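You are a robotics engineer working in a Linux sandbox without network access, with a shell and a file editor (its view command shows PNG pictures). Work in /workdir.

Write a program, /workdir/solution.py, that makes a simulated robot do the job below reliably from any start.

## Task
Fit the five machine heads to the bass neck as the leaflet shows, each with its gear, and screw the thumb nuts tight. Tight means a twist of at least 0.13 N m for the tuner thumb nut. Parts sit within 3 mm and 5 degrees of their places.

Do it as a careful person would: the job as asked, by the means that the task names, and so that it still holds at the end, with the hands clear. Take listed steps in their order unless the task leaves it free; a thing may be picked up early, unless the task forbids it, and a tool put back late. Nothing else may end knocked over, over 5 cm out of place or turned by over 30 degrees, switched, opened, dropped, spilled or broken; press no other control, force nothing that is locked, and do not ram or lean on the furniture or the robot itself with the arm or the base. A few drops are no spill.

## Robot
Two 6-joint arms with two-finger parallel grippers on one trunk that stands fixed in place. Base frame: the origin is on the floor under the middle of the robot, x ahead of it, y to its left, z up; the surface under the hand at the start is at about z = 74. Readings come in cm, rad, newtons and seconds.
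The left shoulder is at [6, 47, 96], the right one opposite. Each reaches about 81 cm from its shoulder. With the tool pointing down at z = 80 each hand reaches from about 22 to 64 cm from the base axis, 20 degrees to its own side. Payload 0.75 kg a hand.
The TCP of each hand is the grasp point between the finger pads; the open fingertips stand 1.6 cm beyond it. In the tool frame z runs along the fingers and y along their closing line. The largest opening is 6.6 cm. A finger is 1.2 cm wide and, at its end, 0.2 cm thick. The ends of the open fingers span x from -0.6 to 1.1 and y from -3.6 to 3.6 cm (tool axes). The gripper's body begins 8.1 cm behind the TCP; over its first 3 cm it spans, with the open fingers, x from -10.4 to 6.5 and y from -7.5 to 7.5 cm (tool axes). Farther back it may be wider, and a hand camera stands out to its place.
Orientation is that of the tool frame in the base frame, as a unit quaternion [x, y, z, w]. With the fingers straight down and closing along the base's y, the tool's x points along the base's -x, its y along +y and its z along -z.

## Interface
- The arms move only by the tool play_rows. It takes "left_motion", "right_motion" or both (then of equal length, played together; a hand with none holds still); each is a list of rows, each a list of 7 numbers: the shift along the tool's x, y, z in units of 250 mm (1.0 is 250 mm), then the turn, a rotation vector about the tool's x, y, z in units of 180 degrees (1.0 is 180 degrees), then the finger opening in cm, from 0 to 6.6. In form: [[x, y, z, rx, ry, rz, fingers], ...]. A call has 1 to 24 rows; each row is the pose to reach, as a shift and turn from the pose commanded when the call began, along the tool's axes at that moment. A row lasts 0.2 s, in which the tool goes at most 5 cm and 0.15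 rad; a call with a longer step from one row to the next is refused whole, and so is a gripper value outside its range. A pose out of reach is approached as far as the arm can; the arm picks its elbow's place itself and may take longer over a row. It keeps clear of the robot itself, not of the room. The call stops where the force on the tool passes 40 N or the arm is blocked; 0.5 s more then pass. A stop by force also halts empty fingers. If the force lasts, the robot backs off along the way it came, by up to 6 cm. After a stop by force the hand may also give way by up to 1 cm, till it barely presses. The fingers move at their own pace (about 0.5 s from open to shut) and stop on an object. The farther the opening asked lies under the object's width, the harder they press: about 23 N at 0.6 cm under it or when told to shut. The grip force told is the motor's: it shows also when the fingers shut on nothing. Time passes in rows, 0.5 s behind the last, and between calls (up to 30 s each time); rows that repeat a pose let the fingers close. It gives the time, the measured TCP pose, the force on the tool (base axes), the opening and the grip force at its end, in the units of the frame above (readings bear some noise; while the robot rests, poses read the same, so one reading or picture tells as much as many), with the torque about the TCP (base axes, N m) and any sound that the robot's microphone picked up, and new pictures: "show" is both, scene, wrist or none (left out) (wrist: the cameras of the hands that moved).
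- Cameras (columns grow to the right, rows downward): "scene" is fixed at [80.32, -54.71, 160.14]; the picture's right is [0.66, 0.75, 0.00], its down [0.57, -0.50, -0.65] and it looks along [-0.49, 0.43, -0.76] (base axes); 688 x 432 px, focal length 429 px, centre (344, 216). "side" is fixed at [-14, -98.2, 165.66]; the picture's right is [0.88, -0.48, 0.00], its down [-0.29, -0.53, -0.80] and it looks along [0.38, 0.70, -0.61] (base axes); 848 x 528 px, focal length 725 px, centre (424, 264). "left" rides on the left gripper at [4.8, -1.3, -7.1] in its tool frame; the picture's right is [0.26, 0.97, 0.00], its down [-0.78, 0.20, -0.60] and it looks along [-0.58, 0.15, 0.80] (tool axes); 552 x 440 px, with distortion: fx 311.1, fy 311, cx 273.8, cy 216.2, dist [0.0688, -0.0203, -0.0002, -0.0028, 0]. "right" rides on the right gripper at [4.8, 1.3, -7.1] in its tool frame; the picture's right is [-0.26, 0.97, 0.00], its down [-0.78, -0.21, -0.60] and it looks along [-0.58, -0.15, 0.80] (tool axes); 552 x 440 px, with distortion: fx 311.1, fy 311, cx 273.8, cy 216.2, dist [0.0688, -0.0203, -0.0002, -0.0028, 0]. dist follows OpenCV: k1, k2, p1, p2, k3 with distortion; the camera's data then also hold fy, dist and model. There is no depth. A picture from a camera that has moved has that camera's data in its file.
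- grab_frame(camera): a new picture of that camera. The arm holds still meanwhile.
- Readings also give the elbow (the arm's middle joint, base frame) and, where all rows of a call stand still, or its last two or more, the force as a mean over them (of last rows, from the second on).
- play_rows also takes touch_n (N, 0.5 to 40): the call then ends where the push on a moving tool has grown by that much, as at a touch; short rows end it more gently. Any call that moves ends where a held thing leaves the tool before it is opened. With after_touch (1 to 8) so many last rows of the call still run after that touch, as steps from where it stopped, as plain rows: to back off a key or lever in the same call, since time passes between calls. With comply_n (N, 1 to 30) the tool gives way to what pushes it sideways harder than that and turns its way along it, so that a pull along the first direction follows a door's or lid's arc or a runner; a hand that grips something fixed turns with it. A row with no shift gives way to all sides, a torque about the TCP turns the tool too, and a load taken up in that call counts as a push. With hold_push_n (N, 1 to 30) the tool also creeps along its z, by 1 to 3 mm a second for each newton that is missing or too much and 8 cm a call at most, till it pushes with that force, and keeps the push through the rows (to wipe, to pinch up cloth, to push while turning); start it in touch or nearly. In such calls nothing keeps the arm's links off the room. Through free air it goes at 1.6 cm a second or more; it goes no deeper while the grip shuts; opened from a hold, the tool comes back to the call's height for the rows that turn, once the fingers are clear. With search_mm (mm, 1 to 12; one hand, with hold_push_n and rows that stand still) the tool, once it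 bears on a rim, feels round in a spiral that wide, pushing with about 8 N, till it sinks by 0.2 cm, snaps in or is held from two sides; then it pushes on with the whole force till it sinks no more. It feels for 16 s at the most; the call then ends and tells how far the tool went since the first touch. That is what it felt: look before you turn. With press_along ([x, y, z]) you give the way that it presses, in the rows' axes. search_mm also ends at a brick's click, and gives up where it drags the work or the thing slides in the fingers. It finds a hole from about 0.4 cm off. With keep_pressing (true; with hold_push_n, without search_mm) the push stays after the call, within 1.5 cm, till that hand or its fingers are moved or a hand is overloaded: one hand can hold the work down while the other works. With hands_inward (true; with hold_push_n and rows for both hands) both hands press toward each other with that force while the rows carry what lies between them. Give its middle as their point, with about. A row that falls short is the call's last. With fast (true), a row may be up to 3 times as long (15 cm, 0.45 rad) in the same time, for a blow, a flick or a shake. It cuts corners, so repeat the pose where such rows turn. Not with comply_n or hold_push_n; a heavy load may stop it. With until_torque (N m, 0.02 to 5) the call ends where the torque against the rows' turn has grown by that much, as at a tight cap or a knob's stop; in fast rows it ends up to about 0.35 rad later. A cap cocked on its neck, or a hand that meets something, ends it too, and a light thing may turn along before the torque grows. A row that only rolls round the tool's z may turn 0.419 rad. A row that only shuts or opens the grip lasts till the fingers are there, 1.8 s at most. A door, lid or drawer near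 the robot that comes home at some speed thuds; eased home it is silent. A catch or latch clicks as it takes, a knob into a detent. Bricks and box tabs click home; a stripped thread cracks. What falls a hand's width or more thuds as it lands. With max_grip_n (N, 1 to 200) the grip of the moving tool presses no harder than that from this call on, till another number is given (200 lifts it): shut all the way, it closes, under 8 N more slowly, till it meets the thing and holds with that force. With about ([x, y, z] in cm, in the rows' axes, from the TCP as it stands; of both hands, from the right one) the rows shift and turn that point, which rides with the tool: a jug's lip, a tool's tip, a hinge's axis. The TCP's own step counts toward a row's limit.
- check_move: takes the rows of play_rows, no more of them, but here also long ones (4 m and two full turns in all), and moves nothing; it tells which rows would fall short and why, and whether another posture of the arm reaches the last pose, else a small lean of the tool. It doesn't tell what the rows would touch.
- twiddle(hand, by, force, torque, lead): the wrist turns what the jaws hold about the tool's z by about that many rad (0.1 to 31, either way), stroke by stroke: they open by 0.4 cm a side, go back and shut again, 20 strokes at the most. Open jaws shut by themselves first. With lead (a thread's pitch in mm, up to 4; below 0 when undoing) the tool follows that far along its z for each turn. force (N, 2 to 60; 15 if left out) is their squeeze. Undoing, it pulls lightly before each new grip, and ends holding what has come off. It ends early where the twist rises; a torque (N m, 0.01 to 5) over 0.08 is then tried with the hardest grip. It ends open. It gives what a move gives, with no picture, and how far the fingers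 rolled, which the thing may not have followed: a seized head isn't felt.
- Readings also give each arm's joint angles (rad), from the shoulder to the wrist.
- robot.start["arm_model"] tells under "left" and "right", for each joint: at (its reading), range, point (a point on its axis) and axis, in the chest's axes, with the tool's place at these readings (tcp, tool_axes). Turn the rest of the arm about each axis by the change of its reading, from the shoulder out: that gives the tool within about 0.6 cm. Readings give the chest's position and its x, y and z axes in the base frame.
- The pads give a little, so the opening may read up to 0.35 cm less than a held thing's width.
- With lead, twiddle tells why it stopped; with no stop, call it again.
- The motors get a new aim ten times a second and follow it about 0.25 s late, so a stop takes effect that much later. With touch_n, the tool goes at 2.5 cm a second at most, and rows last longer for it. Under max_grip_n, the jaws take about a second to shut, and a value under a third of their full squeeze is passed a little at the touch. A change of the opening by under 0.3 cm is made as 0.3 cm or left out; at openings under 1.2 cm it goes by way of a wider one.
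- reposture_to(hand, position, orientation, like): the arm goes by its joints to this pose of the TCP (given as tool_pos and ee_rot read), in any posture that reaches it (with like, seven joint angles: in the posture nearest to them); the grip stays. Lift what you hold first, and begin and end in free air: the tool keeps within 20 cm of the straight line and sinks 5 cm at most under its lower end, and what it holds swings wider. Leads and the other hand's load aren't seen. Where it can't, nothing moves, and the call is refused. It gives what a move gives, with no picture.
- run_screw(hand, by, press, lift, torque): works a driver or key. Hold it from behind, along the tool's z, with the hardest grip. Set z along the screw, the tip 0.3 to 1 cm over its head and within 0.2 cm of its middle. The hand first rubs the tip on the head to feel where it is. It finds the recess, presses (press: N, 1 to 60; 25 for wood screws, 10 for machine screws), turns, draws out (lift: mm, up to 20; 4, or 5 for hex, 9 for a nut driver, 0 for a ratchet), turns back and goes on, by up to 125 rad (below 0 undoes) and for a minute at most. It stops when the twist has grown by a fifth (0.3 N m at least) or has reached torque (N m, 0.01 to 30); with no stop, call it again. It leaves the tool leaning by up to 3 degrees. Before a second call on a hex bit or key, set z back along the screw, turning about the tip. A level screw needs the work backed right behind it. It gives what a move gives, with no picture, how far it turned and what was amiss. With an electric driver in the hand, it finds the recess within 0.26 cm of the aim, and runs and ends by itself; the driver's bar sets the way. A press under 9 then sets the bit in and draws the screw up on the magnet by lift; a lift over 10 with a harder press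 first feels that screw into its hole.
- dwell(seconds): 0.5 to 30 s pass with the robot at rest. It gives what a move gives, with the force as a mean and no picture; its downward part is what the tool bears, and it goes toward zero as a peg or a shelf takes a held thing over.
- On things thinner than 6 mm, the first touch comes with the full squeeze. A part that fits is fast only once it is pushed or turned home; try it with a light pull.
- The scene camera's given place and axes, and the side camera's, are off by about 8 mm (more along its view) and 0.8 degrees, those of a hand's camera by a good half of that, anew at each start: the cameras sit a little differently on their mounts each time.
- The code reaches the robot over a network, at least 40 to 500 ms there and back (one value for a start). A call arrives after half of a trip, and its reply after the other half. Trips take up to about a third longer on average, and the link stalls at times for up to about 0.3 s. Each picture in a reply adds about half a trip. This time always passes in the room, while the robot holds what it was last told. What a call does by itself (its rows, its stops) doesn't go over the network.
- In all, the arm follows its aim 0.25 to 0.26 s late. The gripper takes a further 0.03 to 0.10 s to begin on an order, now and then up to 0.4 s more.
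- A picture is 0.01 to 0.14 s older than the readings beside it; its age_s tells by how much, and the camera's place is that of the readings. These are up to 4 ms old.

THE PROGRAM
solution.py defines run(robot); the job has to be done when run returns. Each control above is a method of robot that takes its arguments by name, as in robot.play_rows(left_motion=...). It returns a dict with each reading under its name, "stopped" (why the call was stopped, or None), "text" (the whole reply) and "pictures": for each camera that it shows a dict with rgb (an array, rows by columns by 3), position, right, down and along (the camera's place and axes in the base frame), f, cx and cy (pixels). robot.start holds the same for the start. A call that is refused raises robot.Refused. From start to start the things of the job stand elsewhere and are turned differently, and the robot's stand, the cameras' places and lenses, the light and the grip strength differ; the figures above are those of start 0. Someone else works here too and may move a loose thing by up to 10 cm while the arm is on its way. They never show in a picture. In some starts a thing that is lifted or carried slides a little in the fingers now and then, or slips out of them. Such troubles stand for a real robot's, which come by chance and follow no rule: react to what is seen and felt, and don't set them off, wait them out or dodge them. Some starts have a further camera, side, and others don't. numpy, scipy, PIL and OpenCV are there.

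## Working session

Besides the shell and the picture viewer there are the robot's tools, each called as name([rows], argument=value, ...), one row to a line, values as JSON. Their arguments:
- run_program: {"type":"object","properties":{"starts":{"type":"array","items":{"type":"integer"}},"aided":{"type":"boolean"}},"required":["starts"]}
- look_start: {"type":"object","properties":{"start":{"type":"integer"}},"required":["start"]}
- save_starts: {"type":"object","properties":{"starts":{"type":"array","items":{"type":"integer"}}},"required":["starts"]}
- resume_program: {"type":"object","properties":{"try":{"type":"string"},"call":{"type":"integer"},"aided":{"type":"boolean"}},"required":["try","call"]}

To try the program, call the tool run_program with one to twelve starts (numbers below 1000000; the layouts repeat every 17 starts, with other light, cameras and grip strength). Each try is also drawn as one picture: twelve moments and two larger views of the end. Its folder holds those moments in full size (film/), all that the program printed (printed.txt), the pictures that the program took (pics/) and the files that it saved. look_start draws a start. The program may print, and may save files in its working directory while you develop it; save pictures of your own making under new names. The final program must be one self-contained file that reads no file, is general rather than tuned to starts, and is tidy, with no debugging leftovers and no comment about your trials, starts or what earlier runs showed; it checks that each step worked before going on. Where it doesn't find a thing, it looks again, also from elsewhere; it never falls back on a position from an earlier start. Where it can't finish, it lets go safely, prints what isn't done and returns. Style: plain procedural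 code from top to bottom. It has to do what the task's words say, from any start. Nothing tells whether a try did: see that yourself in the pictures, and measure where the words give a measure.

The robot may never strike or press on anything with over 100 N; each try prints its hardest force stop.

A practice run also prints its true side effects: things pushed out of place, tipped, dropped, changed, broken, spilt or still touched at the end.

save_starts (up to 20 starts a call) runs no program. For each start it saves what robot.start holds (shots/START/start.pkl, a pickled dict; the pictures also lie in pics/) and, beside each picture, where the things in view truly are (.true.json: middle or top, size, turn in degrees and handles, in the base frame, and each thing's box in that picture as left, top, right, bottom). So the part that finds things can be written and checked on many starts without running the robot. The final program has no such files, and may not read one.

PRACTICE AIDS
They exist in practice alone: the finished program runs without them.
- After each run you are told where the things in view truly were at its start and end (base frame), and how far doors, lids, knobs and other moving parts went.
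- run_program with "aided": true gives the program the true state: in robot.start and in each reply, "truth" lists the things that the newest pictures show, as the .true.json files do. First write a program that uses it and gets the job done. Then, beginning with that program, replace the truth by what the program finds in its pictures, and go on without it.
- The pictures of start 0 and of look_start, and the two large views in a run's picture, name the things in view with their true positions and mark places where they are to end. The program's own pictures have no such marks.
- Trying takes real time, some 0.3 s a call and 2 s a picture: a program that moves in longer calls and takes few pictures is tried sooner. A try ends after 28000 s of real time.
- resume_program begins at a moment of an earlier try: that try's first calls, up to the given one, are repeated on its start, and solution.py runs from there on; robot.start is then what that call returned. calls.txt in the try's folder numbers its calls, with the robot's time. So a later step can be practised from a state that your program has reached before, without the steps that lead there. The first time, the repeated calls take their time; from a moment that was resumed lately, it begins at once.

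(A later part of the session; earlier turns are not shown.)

View /workdir/v/scene_a.png

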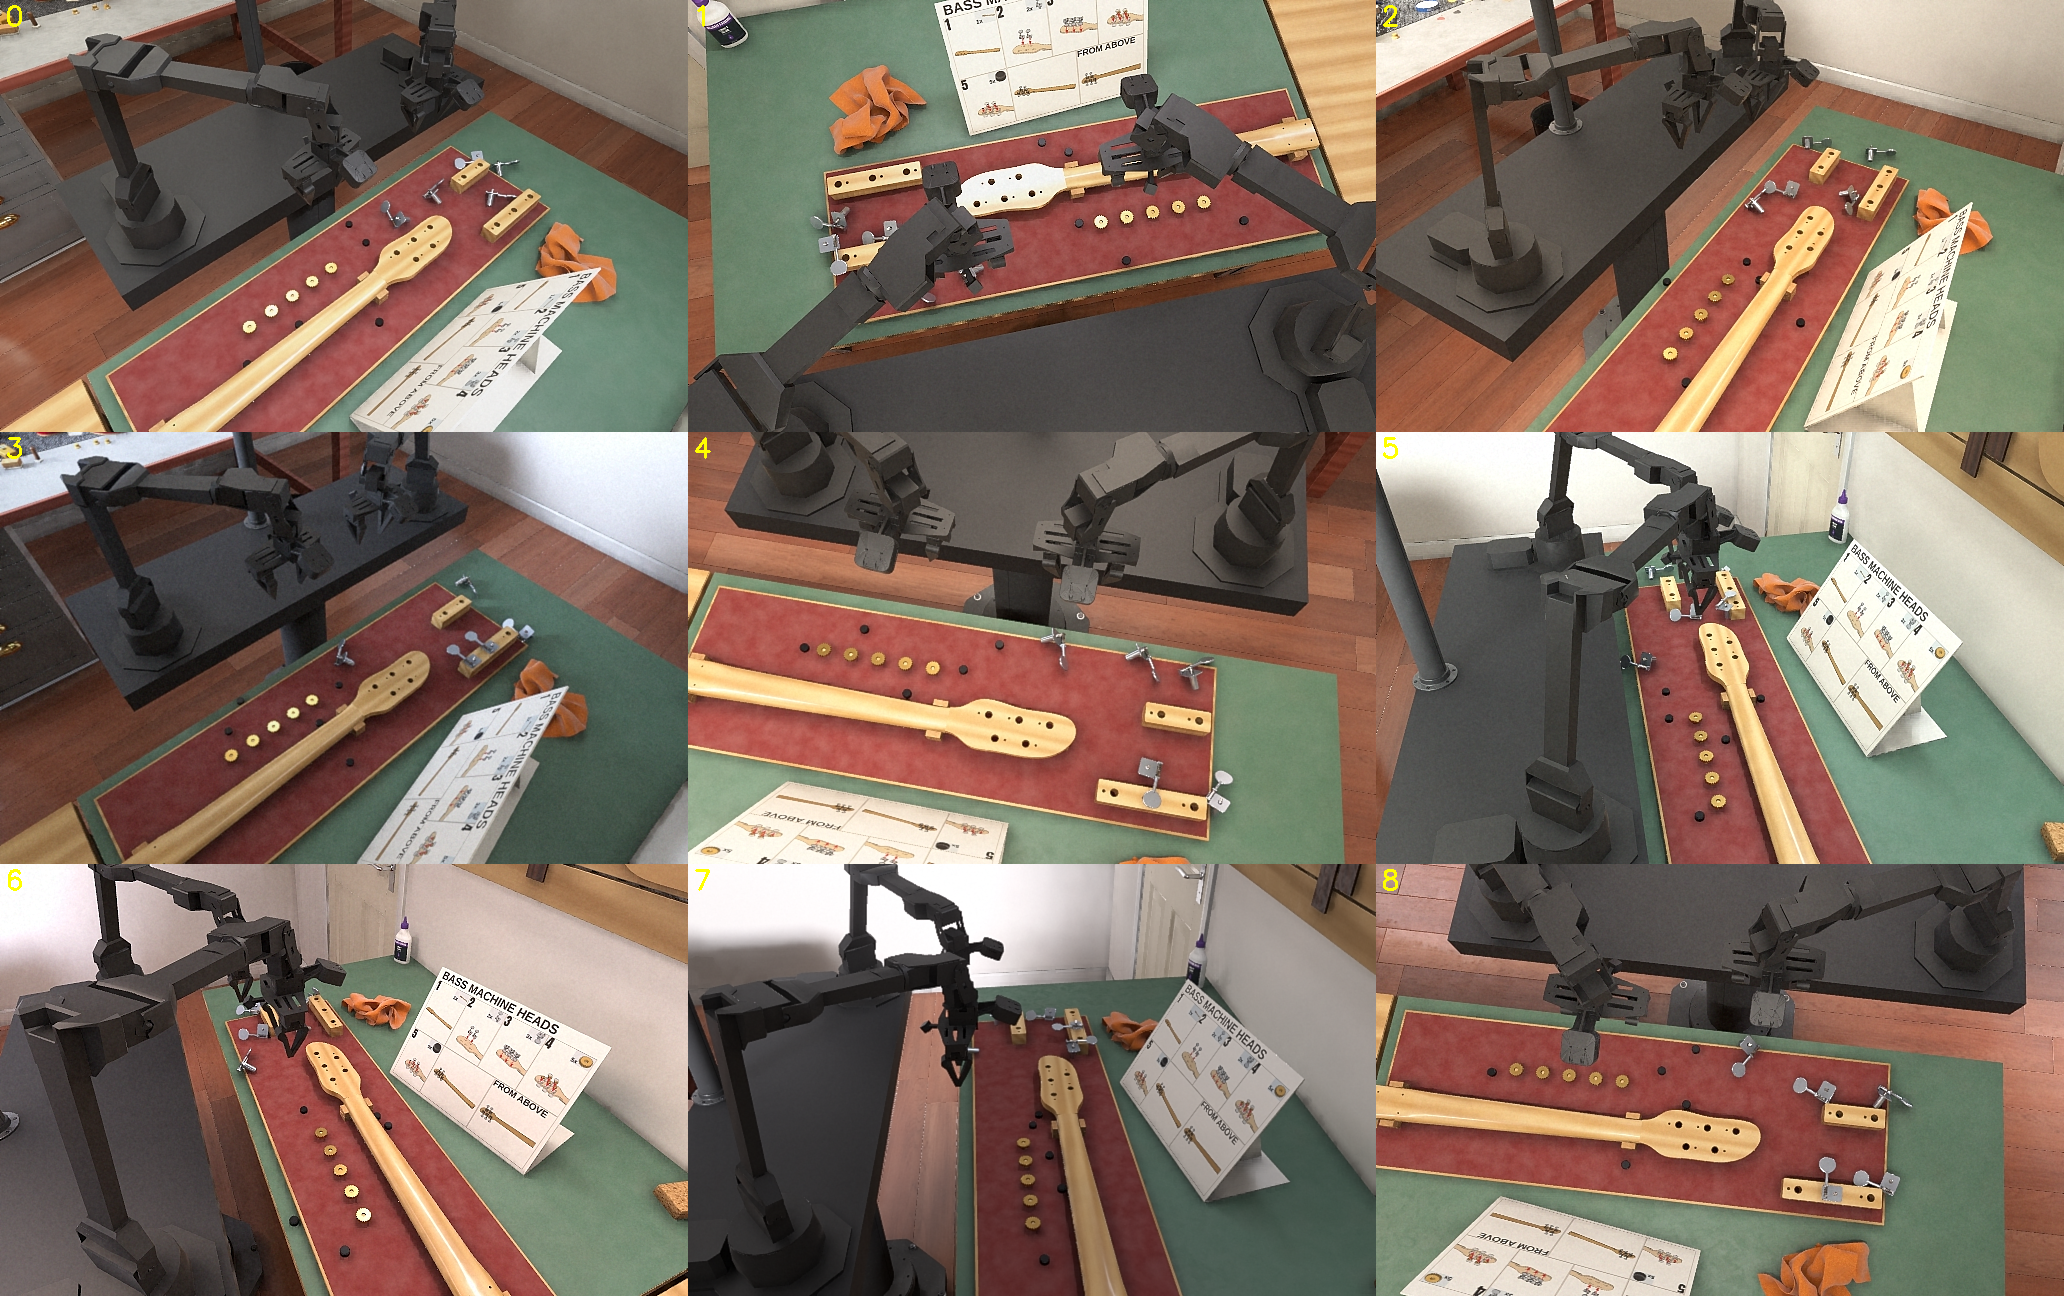

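View /workdir/v/left_a.png

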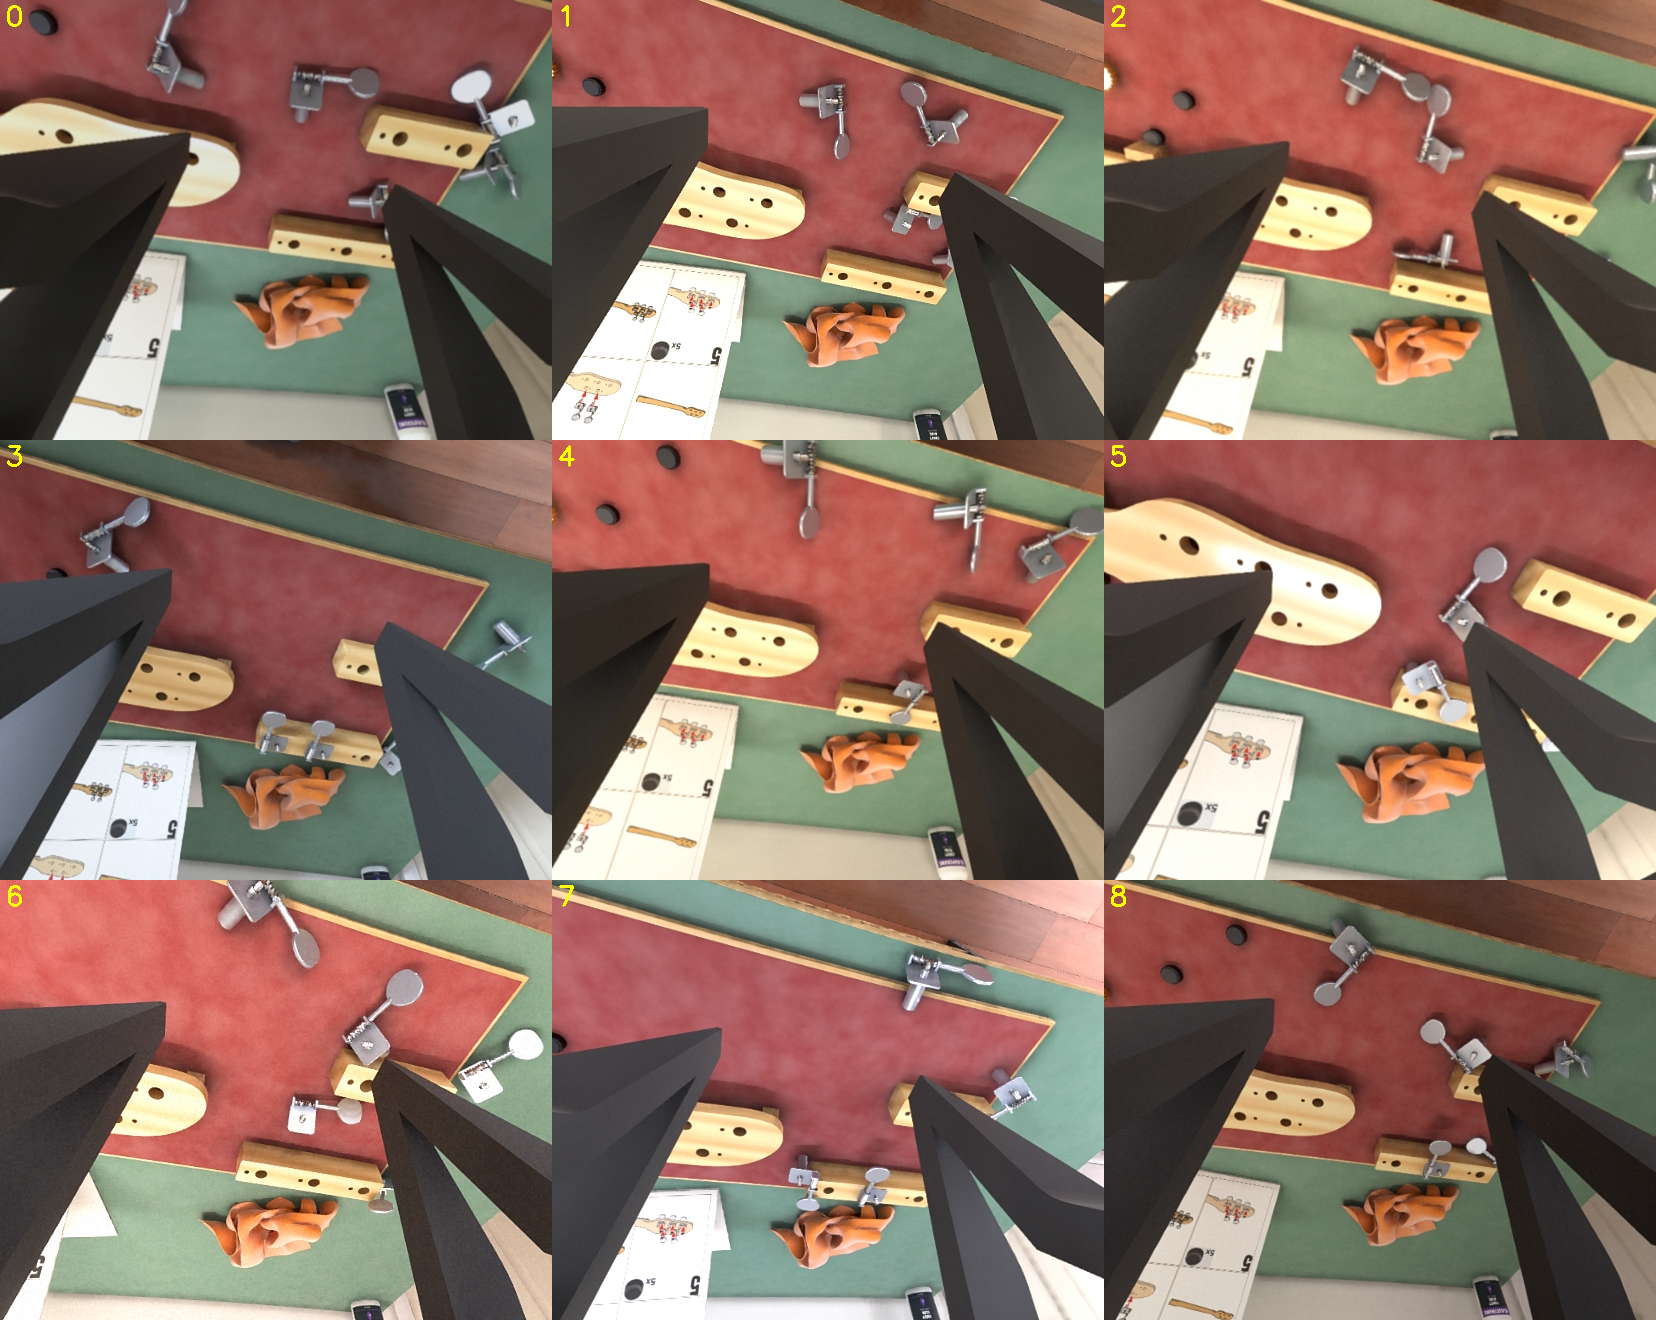

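View /workdir/v/leaf.png

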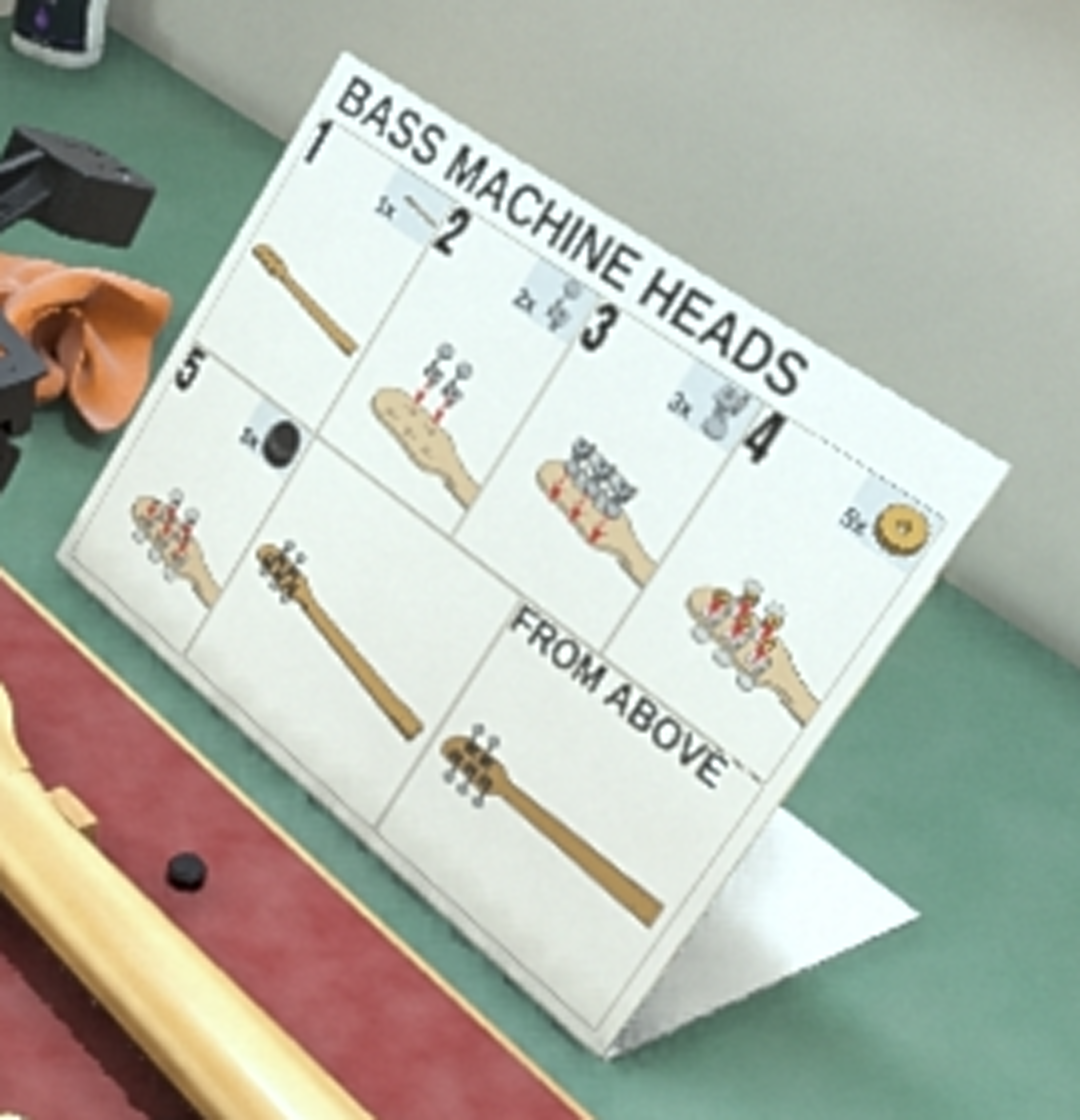

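```bash
mkdir -p /workdir/dev; cd /workdir; python3 -c "
import numpy,scipy,cv2,PIL;print(numpy.__version__,scipy.__version__,cv2.__version__,PIL.__version__)"; which gcc g++ cc; cat > dev/base0.py <<'EOF'
import numpy as np, pickle, time
from scipy.spatial.transform import Rotation as Rot
import cv2

def rv(v): return Rot.from_rotvec(v).as_matrix()
def logR(R): return Rot.from_matrix(R).as_rotvec()
def unit(v):
    v=np.asarray(v,float); return v/np.linalg.norm(v)
def pose(R,p):
    T=np.eye(4); T[:3,:3]=R; T[:3,3]=p; return T
inv=np.linalg.inv
DOWN=np.diag([-1.,1,-1])
def Rz(a): return rv([0,0,a])
def Ry(a): return rv([0,a,0])
def Rx(a): return rv([a,0,0])
class S: pass
def meas(r,h): return pose(Rot.from_quat(r[h+'_ee_rot']).as_matrix(),r[h+'_tool_pos'])
def init(robot):
    S.robot=robot; S.r=robot.start; S.cmd={h:meas(S.r,h) for h in('left','right')}; S.w={h:S.r[h+'_width'] for h in S.cmd}; S.log=[]
def rows_to(T0,T1,w,step=4.0,ang=0.13,n=None):
    D=inv(T0)@T1; d=D[:3,3]; r=logR(D[:3,:3])
    n=n or int(max(1,np.ceil(np.linalg.norm(d)/step),np.ceil(np.linalg.norm(r)/ang)))
    return [pose(rv(r*k/n),d*k/n) for k in range(1,n+1)]
def row(D,w): return [*(D[:3,3]/25),*(logR(D[:3,:3])/np.pi),float(w)]
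def move(h,T,w=None,hold=0,**kw):
    w=min(6.6,S.w[h]) if w is None else w
    path=[S.cmd[h]@D for D in rows_to(S.cmd[h],T,w,kw.pop('step',4.0),kw.pop('ang',0.13))]+[T]*hold
    for i in range(0,len(path),20):
        seg=path[i:i+20]
        S.r=S.robot.play_rows(**{h+'_motion':[row(inv(S.cmd[h])@P,w) for P in seg]},**kw)
        S.cmd[h]=seg[-1]
        if S.r['stopped']:
            print('stopped',S.r['stopped']); S.cmd[h]=meas(S.r,h); break
    S.w[h]=w
    M=meas(S.r,h)
    print(h,'t',S.r['clock'],'cmd',T[:3,3].round(2),'err',(M[:3,3]-T[:3,3]).round(2),np.degrees(logR(M[:3,:3]@T[:3,:3].T)).round(1),'q',S.r[h+'_joint angles'],'F',S.r[h+'_contact_force'],'w',S.r[h+'_width'])
    return S.r
def snap(cam,tag=''):
    r=S.robot.grab_frame(camera=cam)
    S.log.append(dict(tag=tag,cam=cam,pic=r['pictures'][cam],r={k:v for k,v in S.r.items() if k not in('pictures',)},rr={k:v for k,v in r.items() if k!='pictures'},cmd=dict(S.cmd)))
    return r['pictures'][cam]
def save(): pickle.dump(S.log,open('log.pkl','wb'))
CAMP={'left':np.array([4.8,-1.3,-7.1]),'right':np.array([4.8,1.3,-7.1])}
def look(h,target,dist,yaw,pitch):
    """tool pose whose TCP-ray points at target; pitch>0 leans the tool's z away from the camera"""
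    R=Rz(yaw)@DOWN@Ry(pitch)
    a=unit(-CAMP[h])
    return pose(R,np.asarray(target)-R@(CAMP[h]+a*dist))
EOF
cat dev/base0.py > solution.py; cat >> solution.py <<'EOF'
def run(robot):
    init(robot)
    print(robot.start.get('truth'))
    r=robot.grab_frame(camera='left'); print(r.keys()); print(r['text'])
    move('left',S.cmd['left'],hold=1); print(S.r['text'])
    # leaflet with the right hand
    move('right',pose(Rz(0.2)@Ry(-0.45)@DOWN,[45,-20,99])); snap('right','leaf')
    move('right',pose(Rz(0.2)@Ry(-0.45)@DOWN,[53,-15,96])); snap('right','leaf')
    move('right',pose(Rz(0.2)@Ry(-0.45)@DOWN,[53,-30,96])); snap('right','leaf')
    move('right',pose(DOWN,[38,-26,95]))
    move('right',look('right',[36.9,-26.6,76.4],12,0,0)); snap('right','gear')
    move('right',look('right',[36.9,-26.6,76.4],11,0,0.5)); snap('right','gear')
    move('right',look('right',[36.9,-26.6,76.4],14,0,-0.6)); snap('right','gear')
    move('right',pose(DOWN,[36,-10,90]))
    move('right',look('right',[36.4,-9.4,75.8],12,0,0)); snap('right','nut')
    move('right',pose(DOWN,[30,-35,100]))
    for yaw,pitch in ((0,0),(-1.2,0),(-2.4,0),(-1.2,0.5),(1.2,0),(0,-0.5)):
        move('left',look('left',[37.0,16.7,76.5],14,yaw,pitch)); snap('left','head')
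    move('left',pose(DOWN,[37,20,92]))
    for yaw,pitch in ((0,0),(-1.2,0),(-2.4,0)):
        move('left',look('left',[34.3,33.2,76.5],15,yaw,pitch)); snap('left','head2')
    move('left',pose(DOWN,[37,20,92]))
    for yaw,pitch in ((0,0),(-1.2,0),(-2.4,0)):
        move('left',look('left',[34.9,2.4,76.5],14,yaw,pitch)); snap('left','head3')
    move('left',pose(DOWN,[37,10,92]))
    for yaw,pitch in ((0,0),(-0.8,0),(-0.8,-0.3)):
        move('left',look('left',[46.8,0,78],17,yaw,pitch)); snap('left','stock')
    move('left',pose(DOWN,[37,10,100]))
    save()
EOF
```

```text
2.3.5 1.16.1 4.12.0 12.3.0
which: no gcc in (/usr/local/sbin:/usr/local/bin:/usr/sbin:/usr/bin:/sbin:/bin)
which: no g++ in (/usr/local/sbin:/usr/local/bin:/usr/sbin:/usr/bin:/sbin:/bin)
which: no cc in (/usr/local/sbin:/usr/local/bin:/usr/sbin:/usr/bin:/sbin:/bin)
```

run_program(starts=[0], aided=true)

```text
start 0: the program ran to its end; ended at 68 s after 53 calls; force stops 0; side effects: none; picture: runs/003_start0/film.png
truly, at the start (base frame, cm): machine head middle [43.2, 39.9, 75.2], turned 135.0 degrees; tuner gear middle [36.9, -21.0, 76.4], turned -90.0 degrees; machine head middle [50.1, 26.8, 76.5], turned 110.0 degrees; tuner gear middle [36.9, -26.6, 76.4], turned -90.0 degrees; machine head middle [34.9, 2.4, 76.5], turned -120.0 degrees; tuner gear middle [36.9, -32.2, 76.4], turned -90.0 degrees; machine head middle [34.3, 33.2, 75.6], turned -36.0 degrees; tuner gear middle [36.9, -37.8, 76.4], turned -90.0 degrees; machine head middle [37.0, 16.7, 76.5], turned 176.0 degrees; tuner gear middle [36.9, -43.4, 76.4], turned -90.0 degrees; tuner thumb nut middle [36.4, -9.4, 75.8], turned -165.0 degrees; tuner thumb nut middle [53.8, -21.8, 75.8], turned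 47.0 degrees; tuner thumb nut middle [29.3, -8.7, 75.8], turned 109.0 degrees; tuner thumb nut middle [43.0, -35.1, 75.8], turned -118.0 degrees; tuner thumb nut middle [43.1, -48.1, 75.8], turned -50.0 degrees; neck work board middle [43.1, -17.5, 76.3], turned -90.0 degrees
truly, at the end (base frame, cm): machine head middle [43.2, 39.9, 75.2], turned 135.0 degrees; tuner gear middle [36.9, -21.0, 76.4], turned -90.0 degrees; machine head middle [50.1, 26.8, 76.5], turned 110.0 degrees; tuner gear middle [36.9, -26.6, 76.4], turned -90.0 degrees; machine head middle [34.9, 2.4, 76.5], turned -120.0 degrees; tuner gear middle [36.9, -32.2, 76.4], turned -90.0 degrees; machine head middle [34.3, 33.2, 75.6], turned -36.0 degrees; tuner gear middle [36.9, -37.8, 76.4], turned -90.0 degrees; machine head middle [37.0, 16.7, 76.5], turned 176.0 degrees; tuner gear middle [36.9, -43.4, 76.4], turned -90.0 degrees; tuner thumb nut middle [36.4, -9.4, 75.8], turned -165.0 degrees; tuner thumb nut middle [53.8, -21.8, 75.8], turned 47.0 degrees; tuner thumb nut middle [29.3, -8.7, 75.8], turned 109.0 degrees; tuner thumb nut middle [43.0, -35.1, 75.8], turned -118.0 degrees; tuner thumb nut middle [43.1, -48.1, 75.8], turned -50.0 degrees; bass neck middle [46.8, -30.9, 77.9], turned -90.0 degrees
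  0.23] [-0.4  0.1 -0. ] q [0.71, 0.483, 0.0, 1.761, 0.007, 0.895, -1.696] F [-7.0, 4.3, 1.5] w 6.6
left t 28.7 cmd [36.07 16.87 81.75] err [0.19 0.03 0.25] [-0.6 -0.2 -0.2] q [0.857, 0.757, 0.0, 1.3, -0.161, 1.55, -0.305] F [-7.3, 9.7, 1.2] w 6.6
left t 33.4 cmd [36.68 13.66 80.87] err [ 0.16 -0.1  -0.54] [ 0.   0.6 -0.1] q [0.822, 0.576, 0.0, 1.621, 0.01, 0.951, 2.012] F [7.3, -7.3, -3.5] w 6.6
left t 36.1 cmd [32.32 15.9  78.92] err [ 0.32 -0.05 -0.36] [0.1 0.3 0.5] q [1.068, 0.443, 0.0, 2.079, -0.902, 0.564, 1.841] F [5.2, -6.1, -5.6] w 6.6
left t 37.7 cmd [37. 20. 92.] err [-0.2   0.03 -0.77] [0.5 0.3 0.1] q [0.719, 0.269, 0.0, 1.721, 0.0, 1.162, 0.721] F [-0.1, -1.3, -4.9] w 6.6
left t 39.3 cmd [30.79 32.25 81.69] err [ 0.14 -0.74 -0.09] [-0.3  0.3  0.1] q [0.552, 0.15, 0.0, 2.304, 0.01, 0.689, 0.543] F [5.8, -4.3, -5.5] w 6.6
left t 42.1 cmd [32.14 36.12 81.69] err [ 0.02 -0.46 -0.08] [-0.6 -0.  -0.2] q [0.403, 0.126, 0.0, 2.34, 0.014, 0.67, -0.812] F [5.6, -3.7, -3.3] w 6.6
left t 44.9 cmd [36.24 36.27 81.69] err [-0.29 -0.58  0.1 ] [-0.8 -0.2  0.2] q [0.354, 0.204, 0.0, 2.21, 0.017, 0.721, -2.056] F [-7.6, 0.5, 1.5] w 6.6
left t 49.4 cmd [37. 20. 92.] err [-0.03  0.21  0.16] [-0.5  0.3 -0.1] q [0.709, 0.251, 0.0, 1.71, 0.009, 1.18, 0.703] F [-6.0, 6.5, -1.8] w 6.6
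left t 51.2 cmd [31.95  1.6  80.87] err [0.23 0.12 0.37] [ 0.1  0.2 -0.2] q [1.045, 0.763, 0.0, 1.234, 0.003, 1.148, 1.038] F [-5.8, 11.2, 1.6] w 6.6
left t 54.0 cmd [33.08  4.86 80.87] err [-0.25 -0.21 -0.81] [ 1.   0.4 -0.2] q [1.007, 0.723, 0.0, 1.354, -0.003, 1.084, -0.194] F [6.5, -12.2, -4.8] w 6.6
left t 56.7 cmd [36.54  4.98 80.87] err [-0.27 -0.17  0.26] [-0.1 -0.   0.1] q [0.949, 0.747, 0.0, 1.267, -0.002, 1.126, -1.449] F [-5.4, 5.8, 1.9] w 6.6
left t 61.3 cmd [37. 10. 92.] err [-0.13 -0.31 -0.73] [ 0.3  0.3 -0.6] q [0.88, 0.504, 0.0, 1.34, 0.002, 1.306, 0.867] F [7.8, -8.3, -1.7] w 6.6
left t 62.8 cmd [42.19 -1.25 84.82] err [-0.2   0.74  0.32] [0.3 0.3 0. ] q [0.922, 1.159, 0.0, 0.325, 0.002, 1.665, 0.922] F [-7.5, 10.7, 0.8] w 6.6
left t 64.9 cmd [42.69  2.44 84.82] err [-0.6   0.46 -0.81] [0.9 0.7 0. ] q [0.885, 0.944, 0.0, 0.785, 0.0, 1.433, 0.086] F [13.5, -17.1, -2.2] w 6.6
left t 66.3 cmd [41.43  3.74 83.16] err [-0.12  0.68 -0.49] [0.7 1.  0. ] q [0.887, 0.668, 0.0, 1.386, -0.028, 0.81, 0.103] F [9.5, -10.0, -3.9] w 6.6
left t 68.4 cmd [ 37.  10. 100.] err [-0.38  0.59 -0.5 ] [ 1.   0.7 -0.8] q [0.873, 0.435, 0.0, 1.178, -0.002, 1.55, 0.857] F [0.6, -2.1, -4.3] w 6.6
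```

```bash
cd /workdir; ls runs runs/*/ runs/*/pics
```

```text
runs:
002_start1
003_start0

runs/002_start1/:
pics

runs/002_start1/pics:
000_left.json
000_left.png
000_right.json
000_right.png
000_scene.json
000_scene.png
000_side.json
000_side.png

runs/003_start0/:
calls.txt
film
film.png
log.pkl
pics
printed.txt
solution.py

runs/003_start0/pics:
000_left.json
000_left.png
000_right.json
000_right.png
000_scene.json
000_scene.png
000_side.json
000_side.png
001_left.json
001_left.png
004_right.json
004_right.png
006_right.json
006_right.png
009_right.json
009_right.png
012_right.json
012_right.png
014_right.json
014_right.png
017_right.json
017_right.png
020_right.json
020_right.png
024_left.json
024_left.png
026_left.json
026_left.png
029_left.json
029_left.png
031_left.json
031_left.png
034_left.json
034_left.png
036_left.json
036_left.png
040_left.json
040_left.png
042_left.json
042_left.png
045_left.json
045_left.png
049_left.json
049_left.png
051_left.json
051_left.png
054_left.json
054_left.png
058_left.json
058_left.png
060_left.json
060_left.png
062_left.json
062_left.png
```

```bash
cd /workdir; head -c 5500 runs/003_start0/printed.txt | tail -c 3300; head -5 runs/003_start0/calls.txt; cat > dev/sheet.py <<'EOF'
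import sys,cv2,numpy as np
def sheet(ims,name,cols=3,scale=1,labels=None):
    L=[]
    for i,im in enumerate(ims):
        im=cv2.imread(im) if isinstance(im,str) else np.ascontiguousarray(im[...,::-1])
        if scale!=1: im=cv2.resize(im,None,fx=scale,fy=scale,interpolation=cv2.INTER_CUBIC if scale>1 else cv2.INTER_AREA)
        if labels is not None: cv2.putText(im,str(labels[i]),(3,16),0,0.55,(0,255,255),1)
        L.append(im)
    h=max(i.shape[0] for i in L); w=max(i.shape[1] for i in L)
    L=[cv2.copyMakeBorder(i,0,h-i.shape[0],0,w-i.shape[1],0) for i in L]
    while len(L)%cols: L.append(L[0]*0)
    cv2.imwrite(name,np.vstack([np.hstack(L[i:i+cols]) for i in range(0,len(L),cols)]))
if __name__=='__main__':
    sheet(sys.argv[4:],sys.argv[1],int(sys.argv[2]),float(sys.argv[3]),[a.split('/')[-1][:-4] for a in sys.argv[4:]])
EOF
P=runs/003_start0/pics; python3 dev/sheet.py v/a.png 3 1 $P/00[469]_right.png $P/01?_right.png $P/020_right.png $P/05[8]_left.png  $P/06[2]_left.png; python3 dev/sheet.py v/b.png 4 0.9 $P/0[234]?_left.png $P/05[14]_left.png
```

```text
 'taken', 'truth', 'pictures'])
taken
left t 1.2 cmd [ 33.99   9.72 101.56] err [ 0.02 -0.09  0.01] [-0.2  0.  -0.1] q [0.927, 0.396, 0.0, 1.169, 0.003, 1.597, 0.923] F [3.5, -3.6, 2.3] w 6.6
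clock: 1.2
left_tool_pos: [34.01, 9.63, 101.57]
left_ee_rot: [0.002, 1.0, 0.007, -0.007]
left_contact_force: [3.5, -3.6, 2.3]
left_mean force: [3.2, -4.5, 2.72]
left_moment: [0.12, 0.0, 0.01]
left_width: 6.6
left_grip_force: 0.2
left_joint angles: [0.927, 0.396, 0.0, 1.169, 0.003, 1.597, 0.923]
left_elbow: [16.3, 33.3, 121.4]
right_tool_pos: [35.73, -21.62, 101.78]
right_ee_rot: [-0.002, 1.0, -0.008, -0.01]
right_contact_force: [-4.6, -3.4, -3.1]
right_mean force: [-4.87, -3.84, -2.38]
right_moment: [0.03, -0.15, 0.0]
right_width: 6.6
right_grip_force: 0.0
right_joint angles: [0.707, 0.129, 0.0, 1.55, 0.002, 1.487, 0.702]
right_elbow: [13.4, -40.69, 125.01]
left joints allow a turn about the tool's z of: [3.84, -2.094]
chest position: [0.0, 0.01, 96.0]
chest axes: [[1.0, 0.0, 0.0], [0.0, 1.0, 0.0], [0.0, 0.0, 1.0]]
right t 2.6 cmd [ 45. -20.  99.] err [-0.31  0.25  0.54] [ 0.5 -0.3 -0.2] q [0.7, 0.147, 0.0, 1.67, -0.257, 0.932, 0.616] F [0.4, 1.1, 4.1] w 6.6
right t 3.9 cmd [ 53. -15.  96.] err [-0.53  0.02  0.11] [ 0.   0.2 -0.3] q [0.674, 0.482, 0.0, 1.279, -0.239, 0.991, 0.569] F [-11.0, -7.2, -1.5] w 6.6
right t 5.5 cmd [ 53. -30.  96.] err [-0.13  0.06 -0.26] [-0.   0.8 -0.4] q [0.38, 0.251, 0.0, 1.649, -0.106, 0.817, 0.243] F [10.4, 4.6, 0.6] w 6.6
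right t 7.0 cmd [ 38. -26.  95.] err [ 0.47  0.04 -0.25] [-0.1 -0.1  0.3] q [0.576, 0.152, 0.0, 1.759, -0.003, 1.23, 0.571] F [8.8, 5.6, -0.2] w 6.6
right t 8.7 cmd [ 35.06 -26.1   79.13] err [ 0.48 -0.12  0.59] [ 0.3 -0.6  0. ] q [0.613, 0.353, 0.0, 2.063, 0.0, 0.714, 0.611] F [1.8, 0.3, 3.1] w 6.6
right t 10.2 cmd [ 36.68 -26.25  78.7 ] err [-0.11  0.14  0.3 ] [-0.  -0.5 -0.1] q [0.482, 0.639, 0.0, 1.658, 0.229, 1.293, 0.37] F [-8.3, -4.1, 3.4] w 6.6
right t 12.8 cmd [ 32.   -25.8   78.34] err [0.45 0.35 0.45] [ 0.8 -0.5 -0.7] q [0.96, 0.304, 0.0, 2.443, -1.55, 0.483, 2.428] F [1.7, 1.4, 3.9] w 6.6
right t 14.9 cmd [ 36. -10.  90.] err [-0.17 -0.07  0.  ] [-0.2 -0.3  0. ] q [0.894, 0.48, 0.0, 1.426, -0.007, 1.234, 0.895] F [-8.2, -8.0, -1.4] w 6.6
right t 16.1 cmd [34.56 -8.9  78.53] err [0.49 0.19 0.61] [ 0.3 -0.5  0.1] q [0.923, 0.66, 0.0, 1.51, -0.003, 0.962, 0.923] F [1.4, 2.1, 2.6] w 6.6
right t 18.7 cmd [ 30. -35. 100.] err [ 0.12 -0.19 -0.19] [ 0.3 -0.1 -0.1] q [0.452, -0.276, 0.0, 2.072, 0.005, 1.342, 0.452] F [4.5, 3.5, 0.2] w 6.6
left t 20.5 cmd [34.05 15.9  80.87] err [-0.07 -0.47  0.7 ] [-0.7 -0.5  0.2] q [0.845, 0.456, 0.0, 1.792, 0.005, 0.881, 0.845] F [0.3, -1.2, 2.9] w 6.6
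left t 23.2 cmd [35.18 19.16 80.87] err [-0.11 -0.23 -0.36] [-0.1  0.5  0.1] q [0.764, 0.443, 0.0, 1.861, 0.009, 0.845, -0.442] F [5.8, -6.6, -4.1] w 6.6
left t 26.0 cmd [38.64 19.28 80.87] err [-0.33 -0.22  0.23] [-0.4  0.1 -0. ] q [0.71, 0.483, 0.0, 1.761, 0.007, 0.895, -1.696] F [-7.0, 4.3, 1.5] w 6.6
left t 28.7 cmd [36.07 16.87 81.75] err [0.19 0.03 0.25] [-0.6 -0.2 -0.2] q [0.857, 0.757, 0.0, 1.3, -0.161, 1.55, -0.305] F [-7.3, 9.7, 1.2] w 6.6
left t 33.4 cmd [36.68 13.66 80.87] err [ 0.16 -0.1  -0.54] [ 0.   0.6 -0.1] q [0.822, 0.576, 0.0, 1.621, 0.01, 0.951, 2.012] F [7.3, -7.3, -3.5] w 6.6
left t 36.1 cmd [1 0.1 s grab_frame
2 1.2 s play_rows
3 2.6 s play_rows
4 2.7 s grab_frame
5 3.9 s play_rows
```

View /workdir/v/a.png

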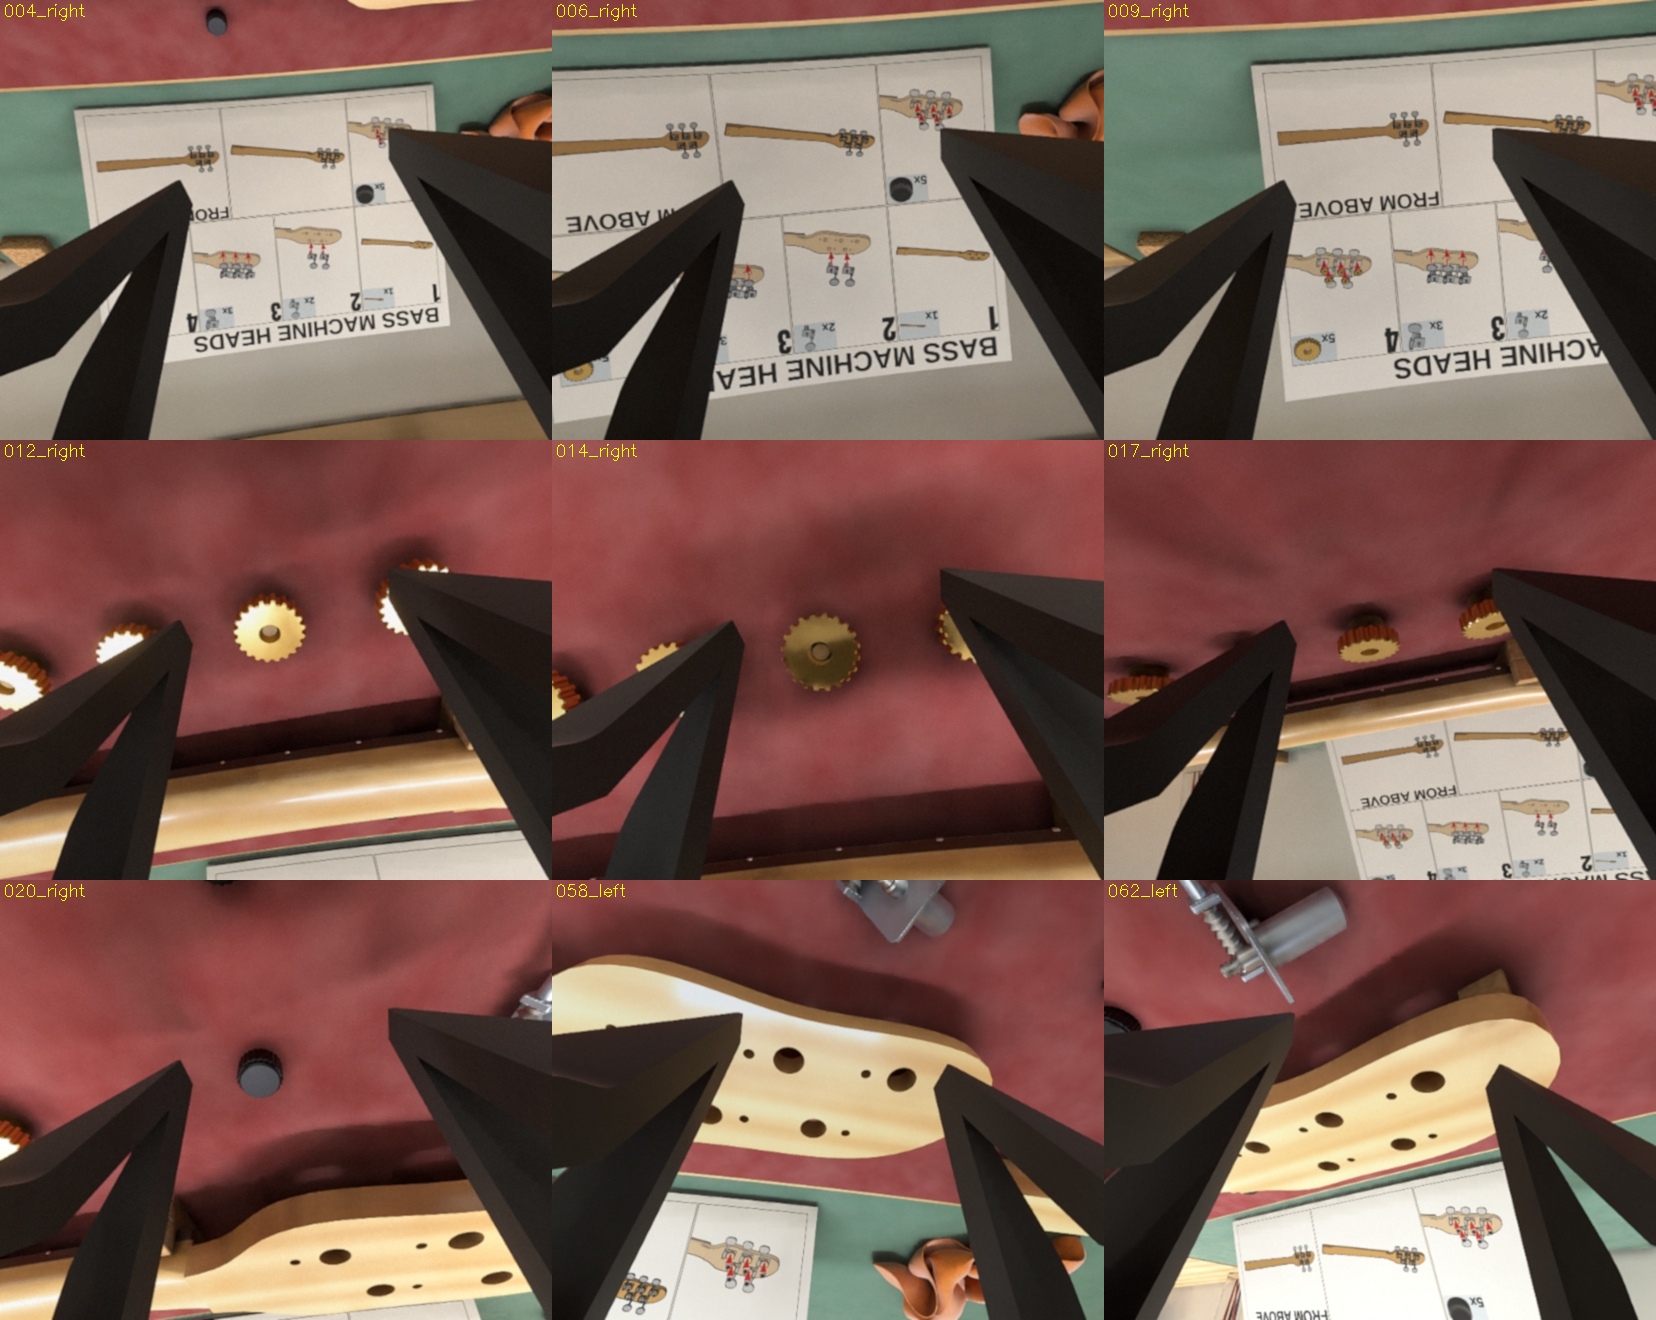

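View /workdir/v/b.png

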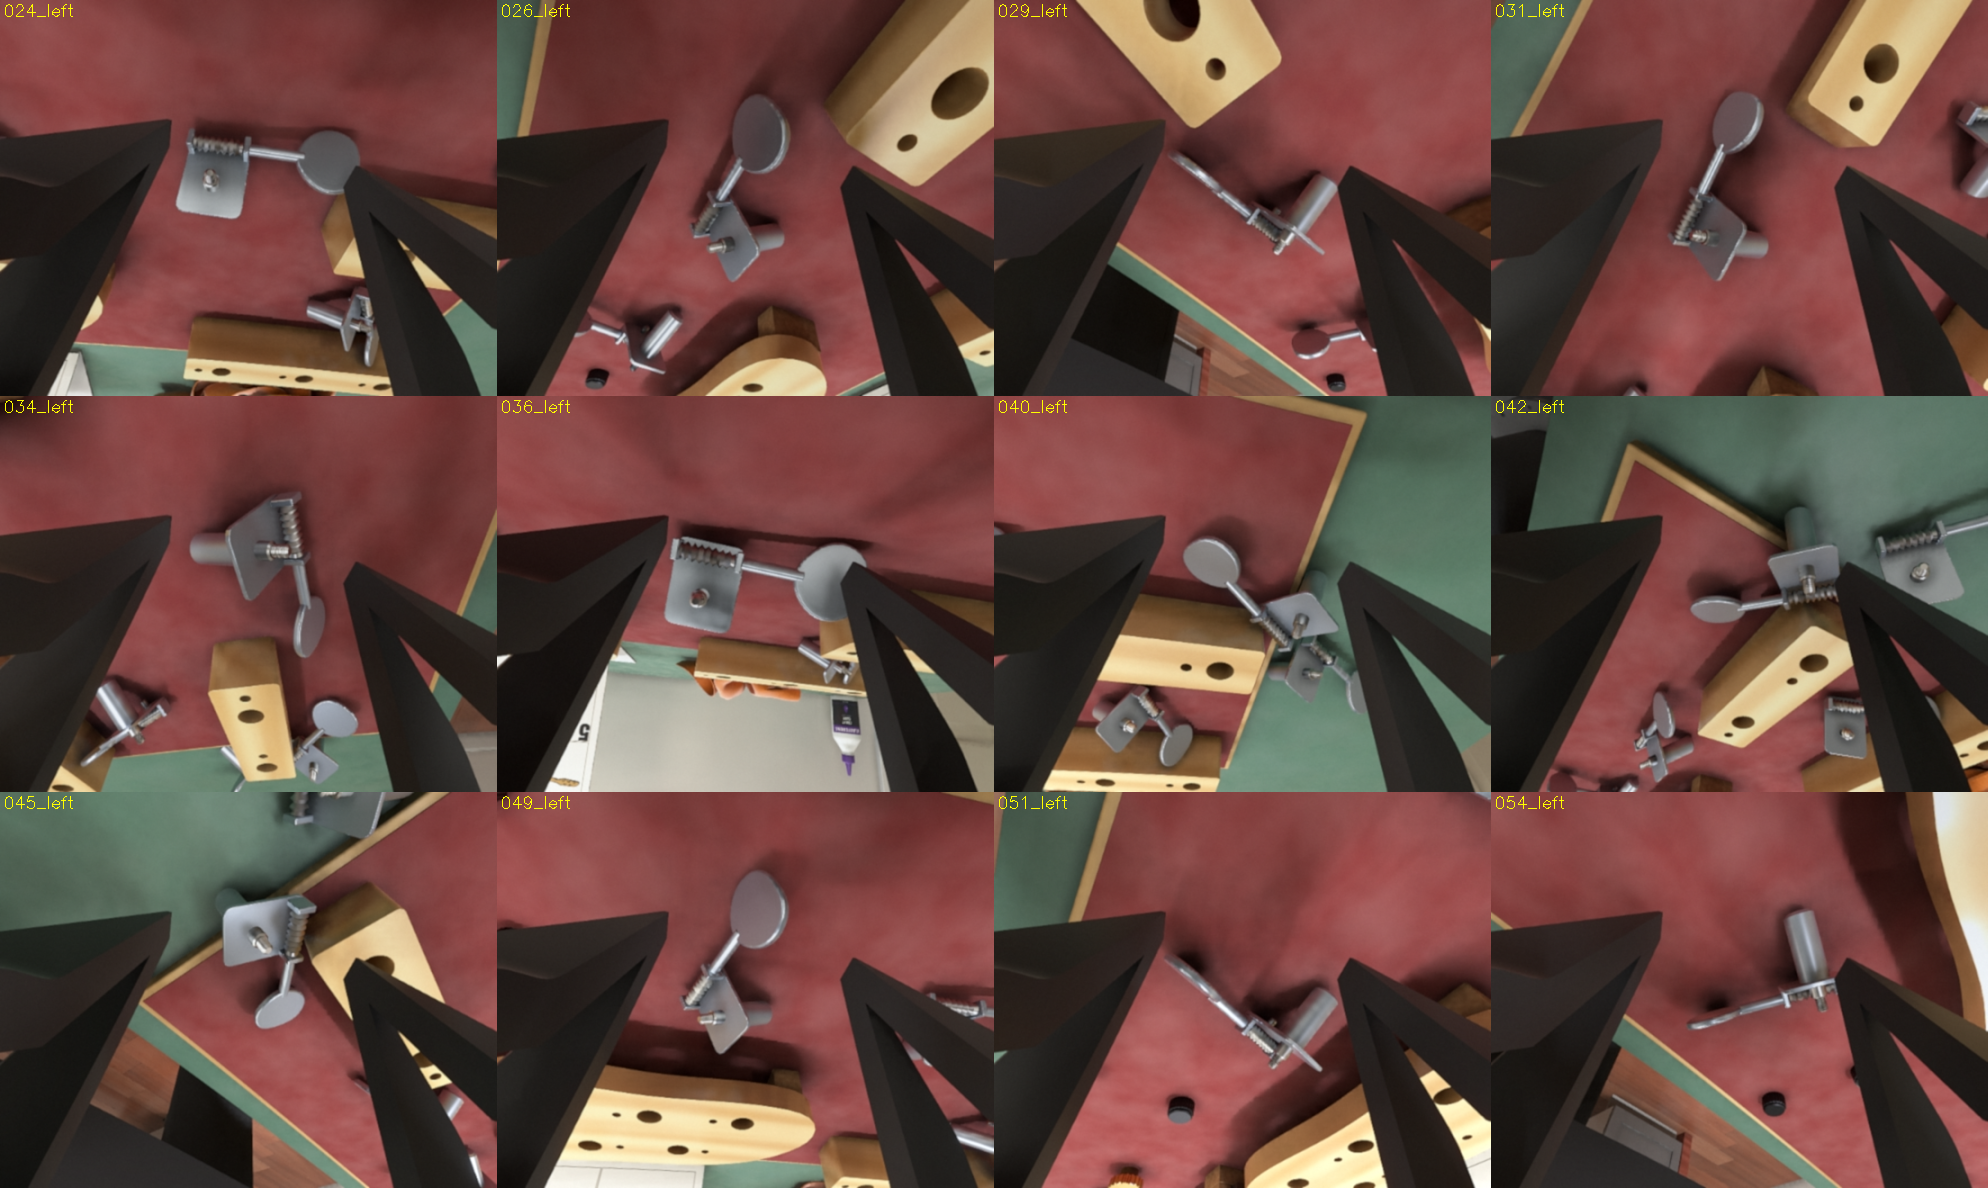

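```bash
cd /workdir; python3 -c "
import sys; sys.path.insert(0,'dev')
from sheet import *
P='runs/003_start0/pics/'
L=[]
for n,(x,y) in (('024',(185,95)),('036',(170,110)),('029',(180,130)),('034',(190,95)),('051',(180,140)),('054',(200,100))):
    L.append(cv2.imread(P+n+'_left.png')[y:y+200,x:x+220,::-1])
sheet(L,'v/a.png',3,3)
"
```

```text
(no output)
```

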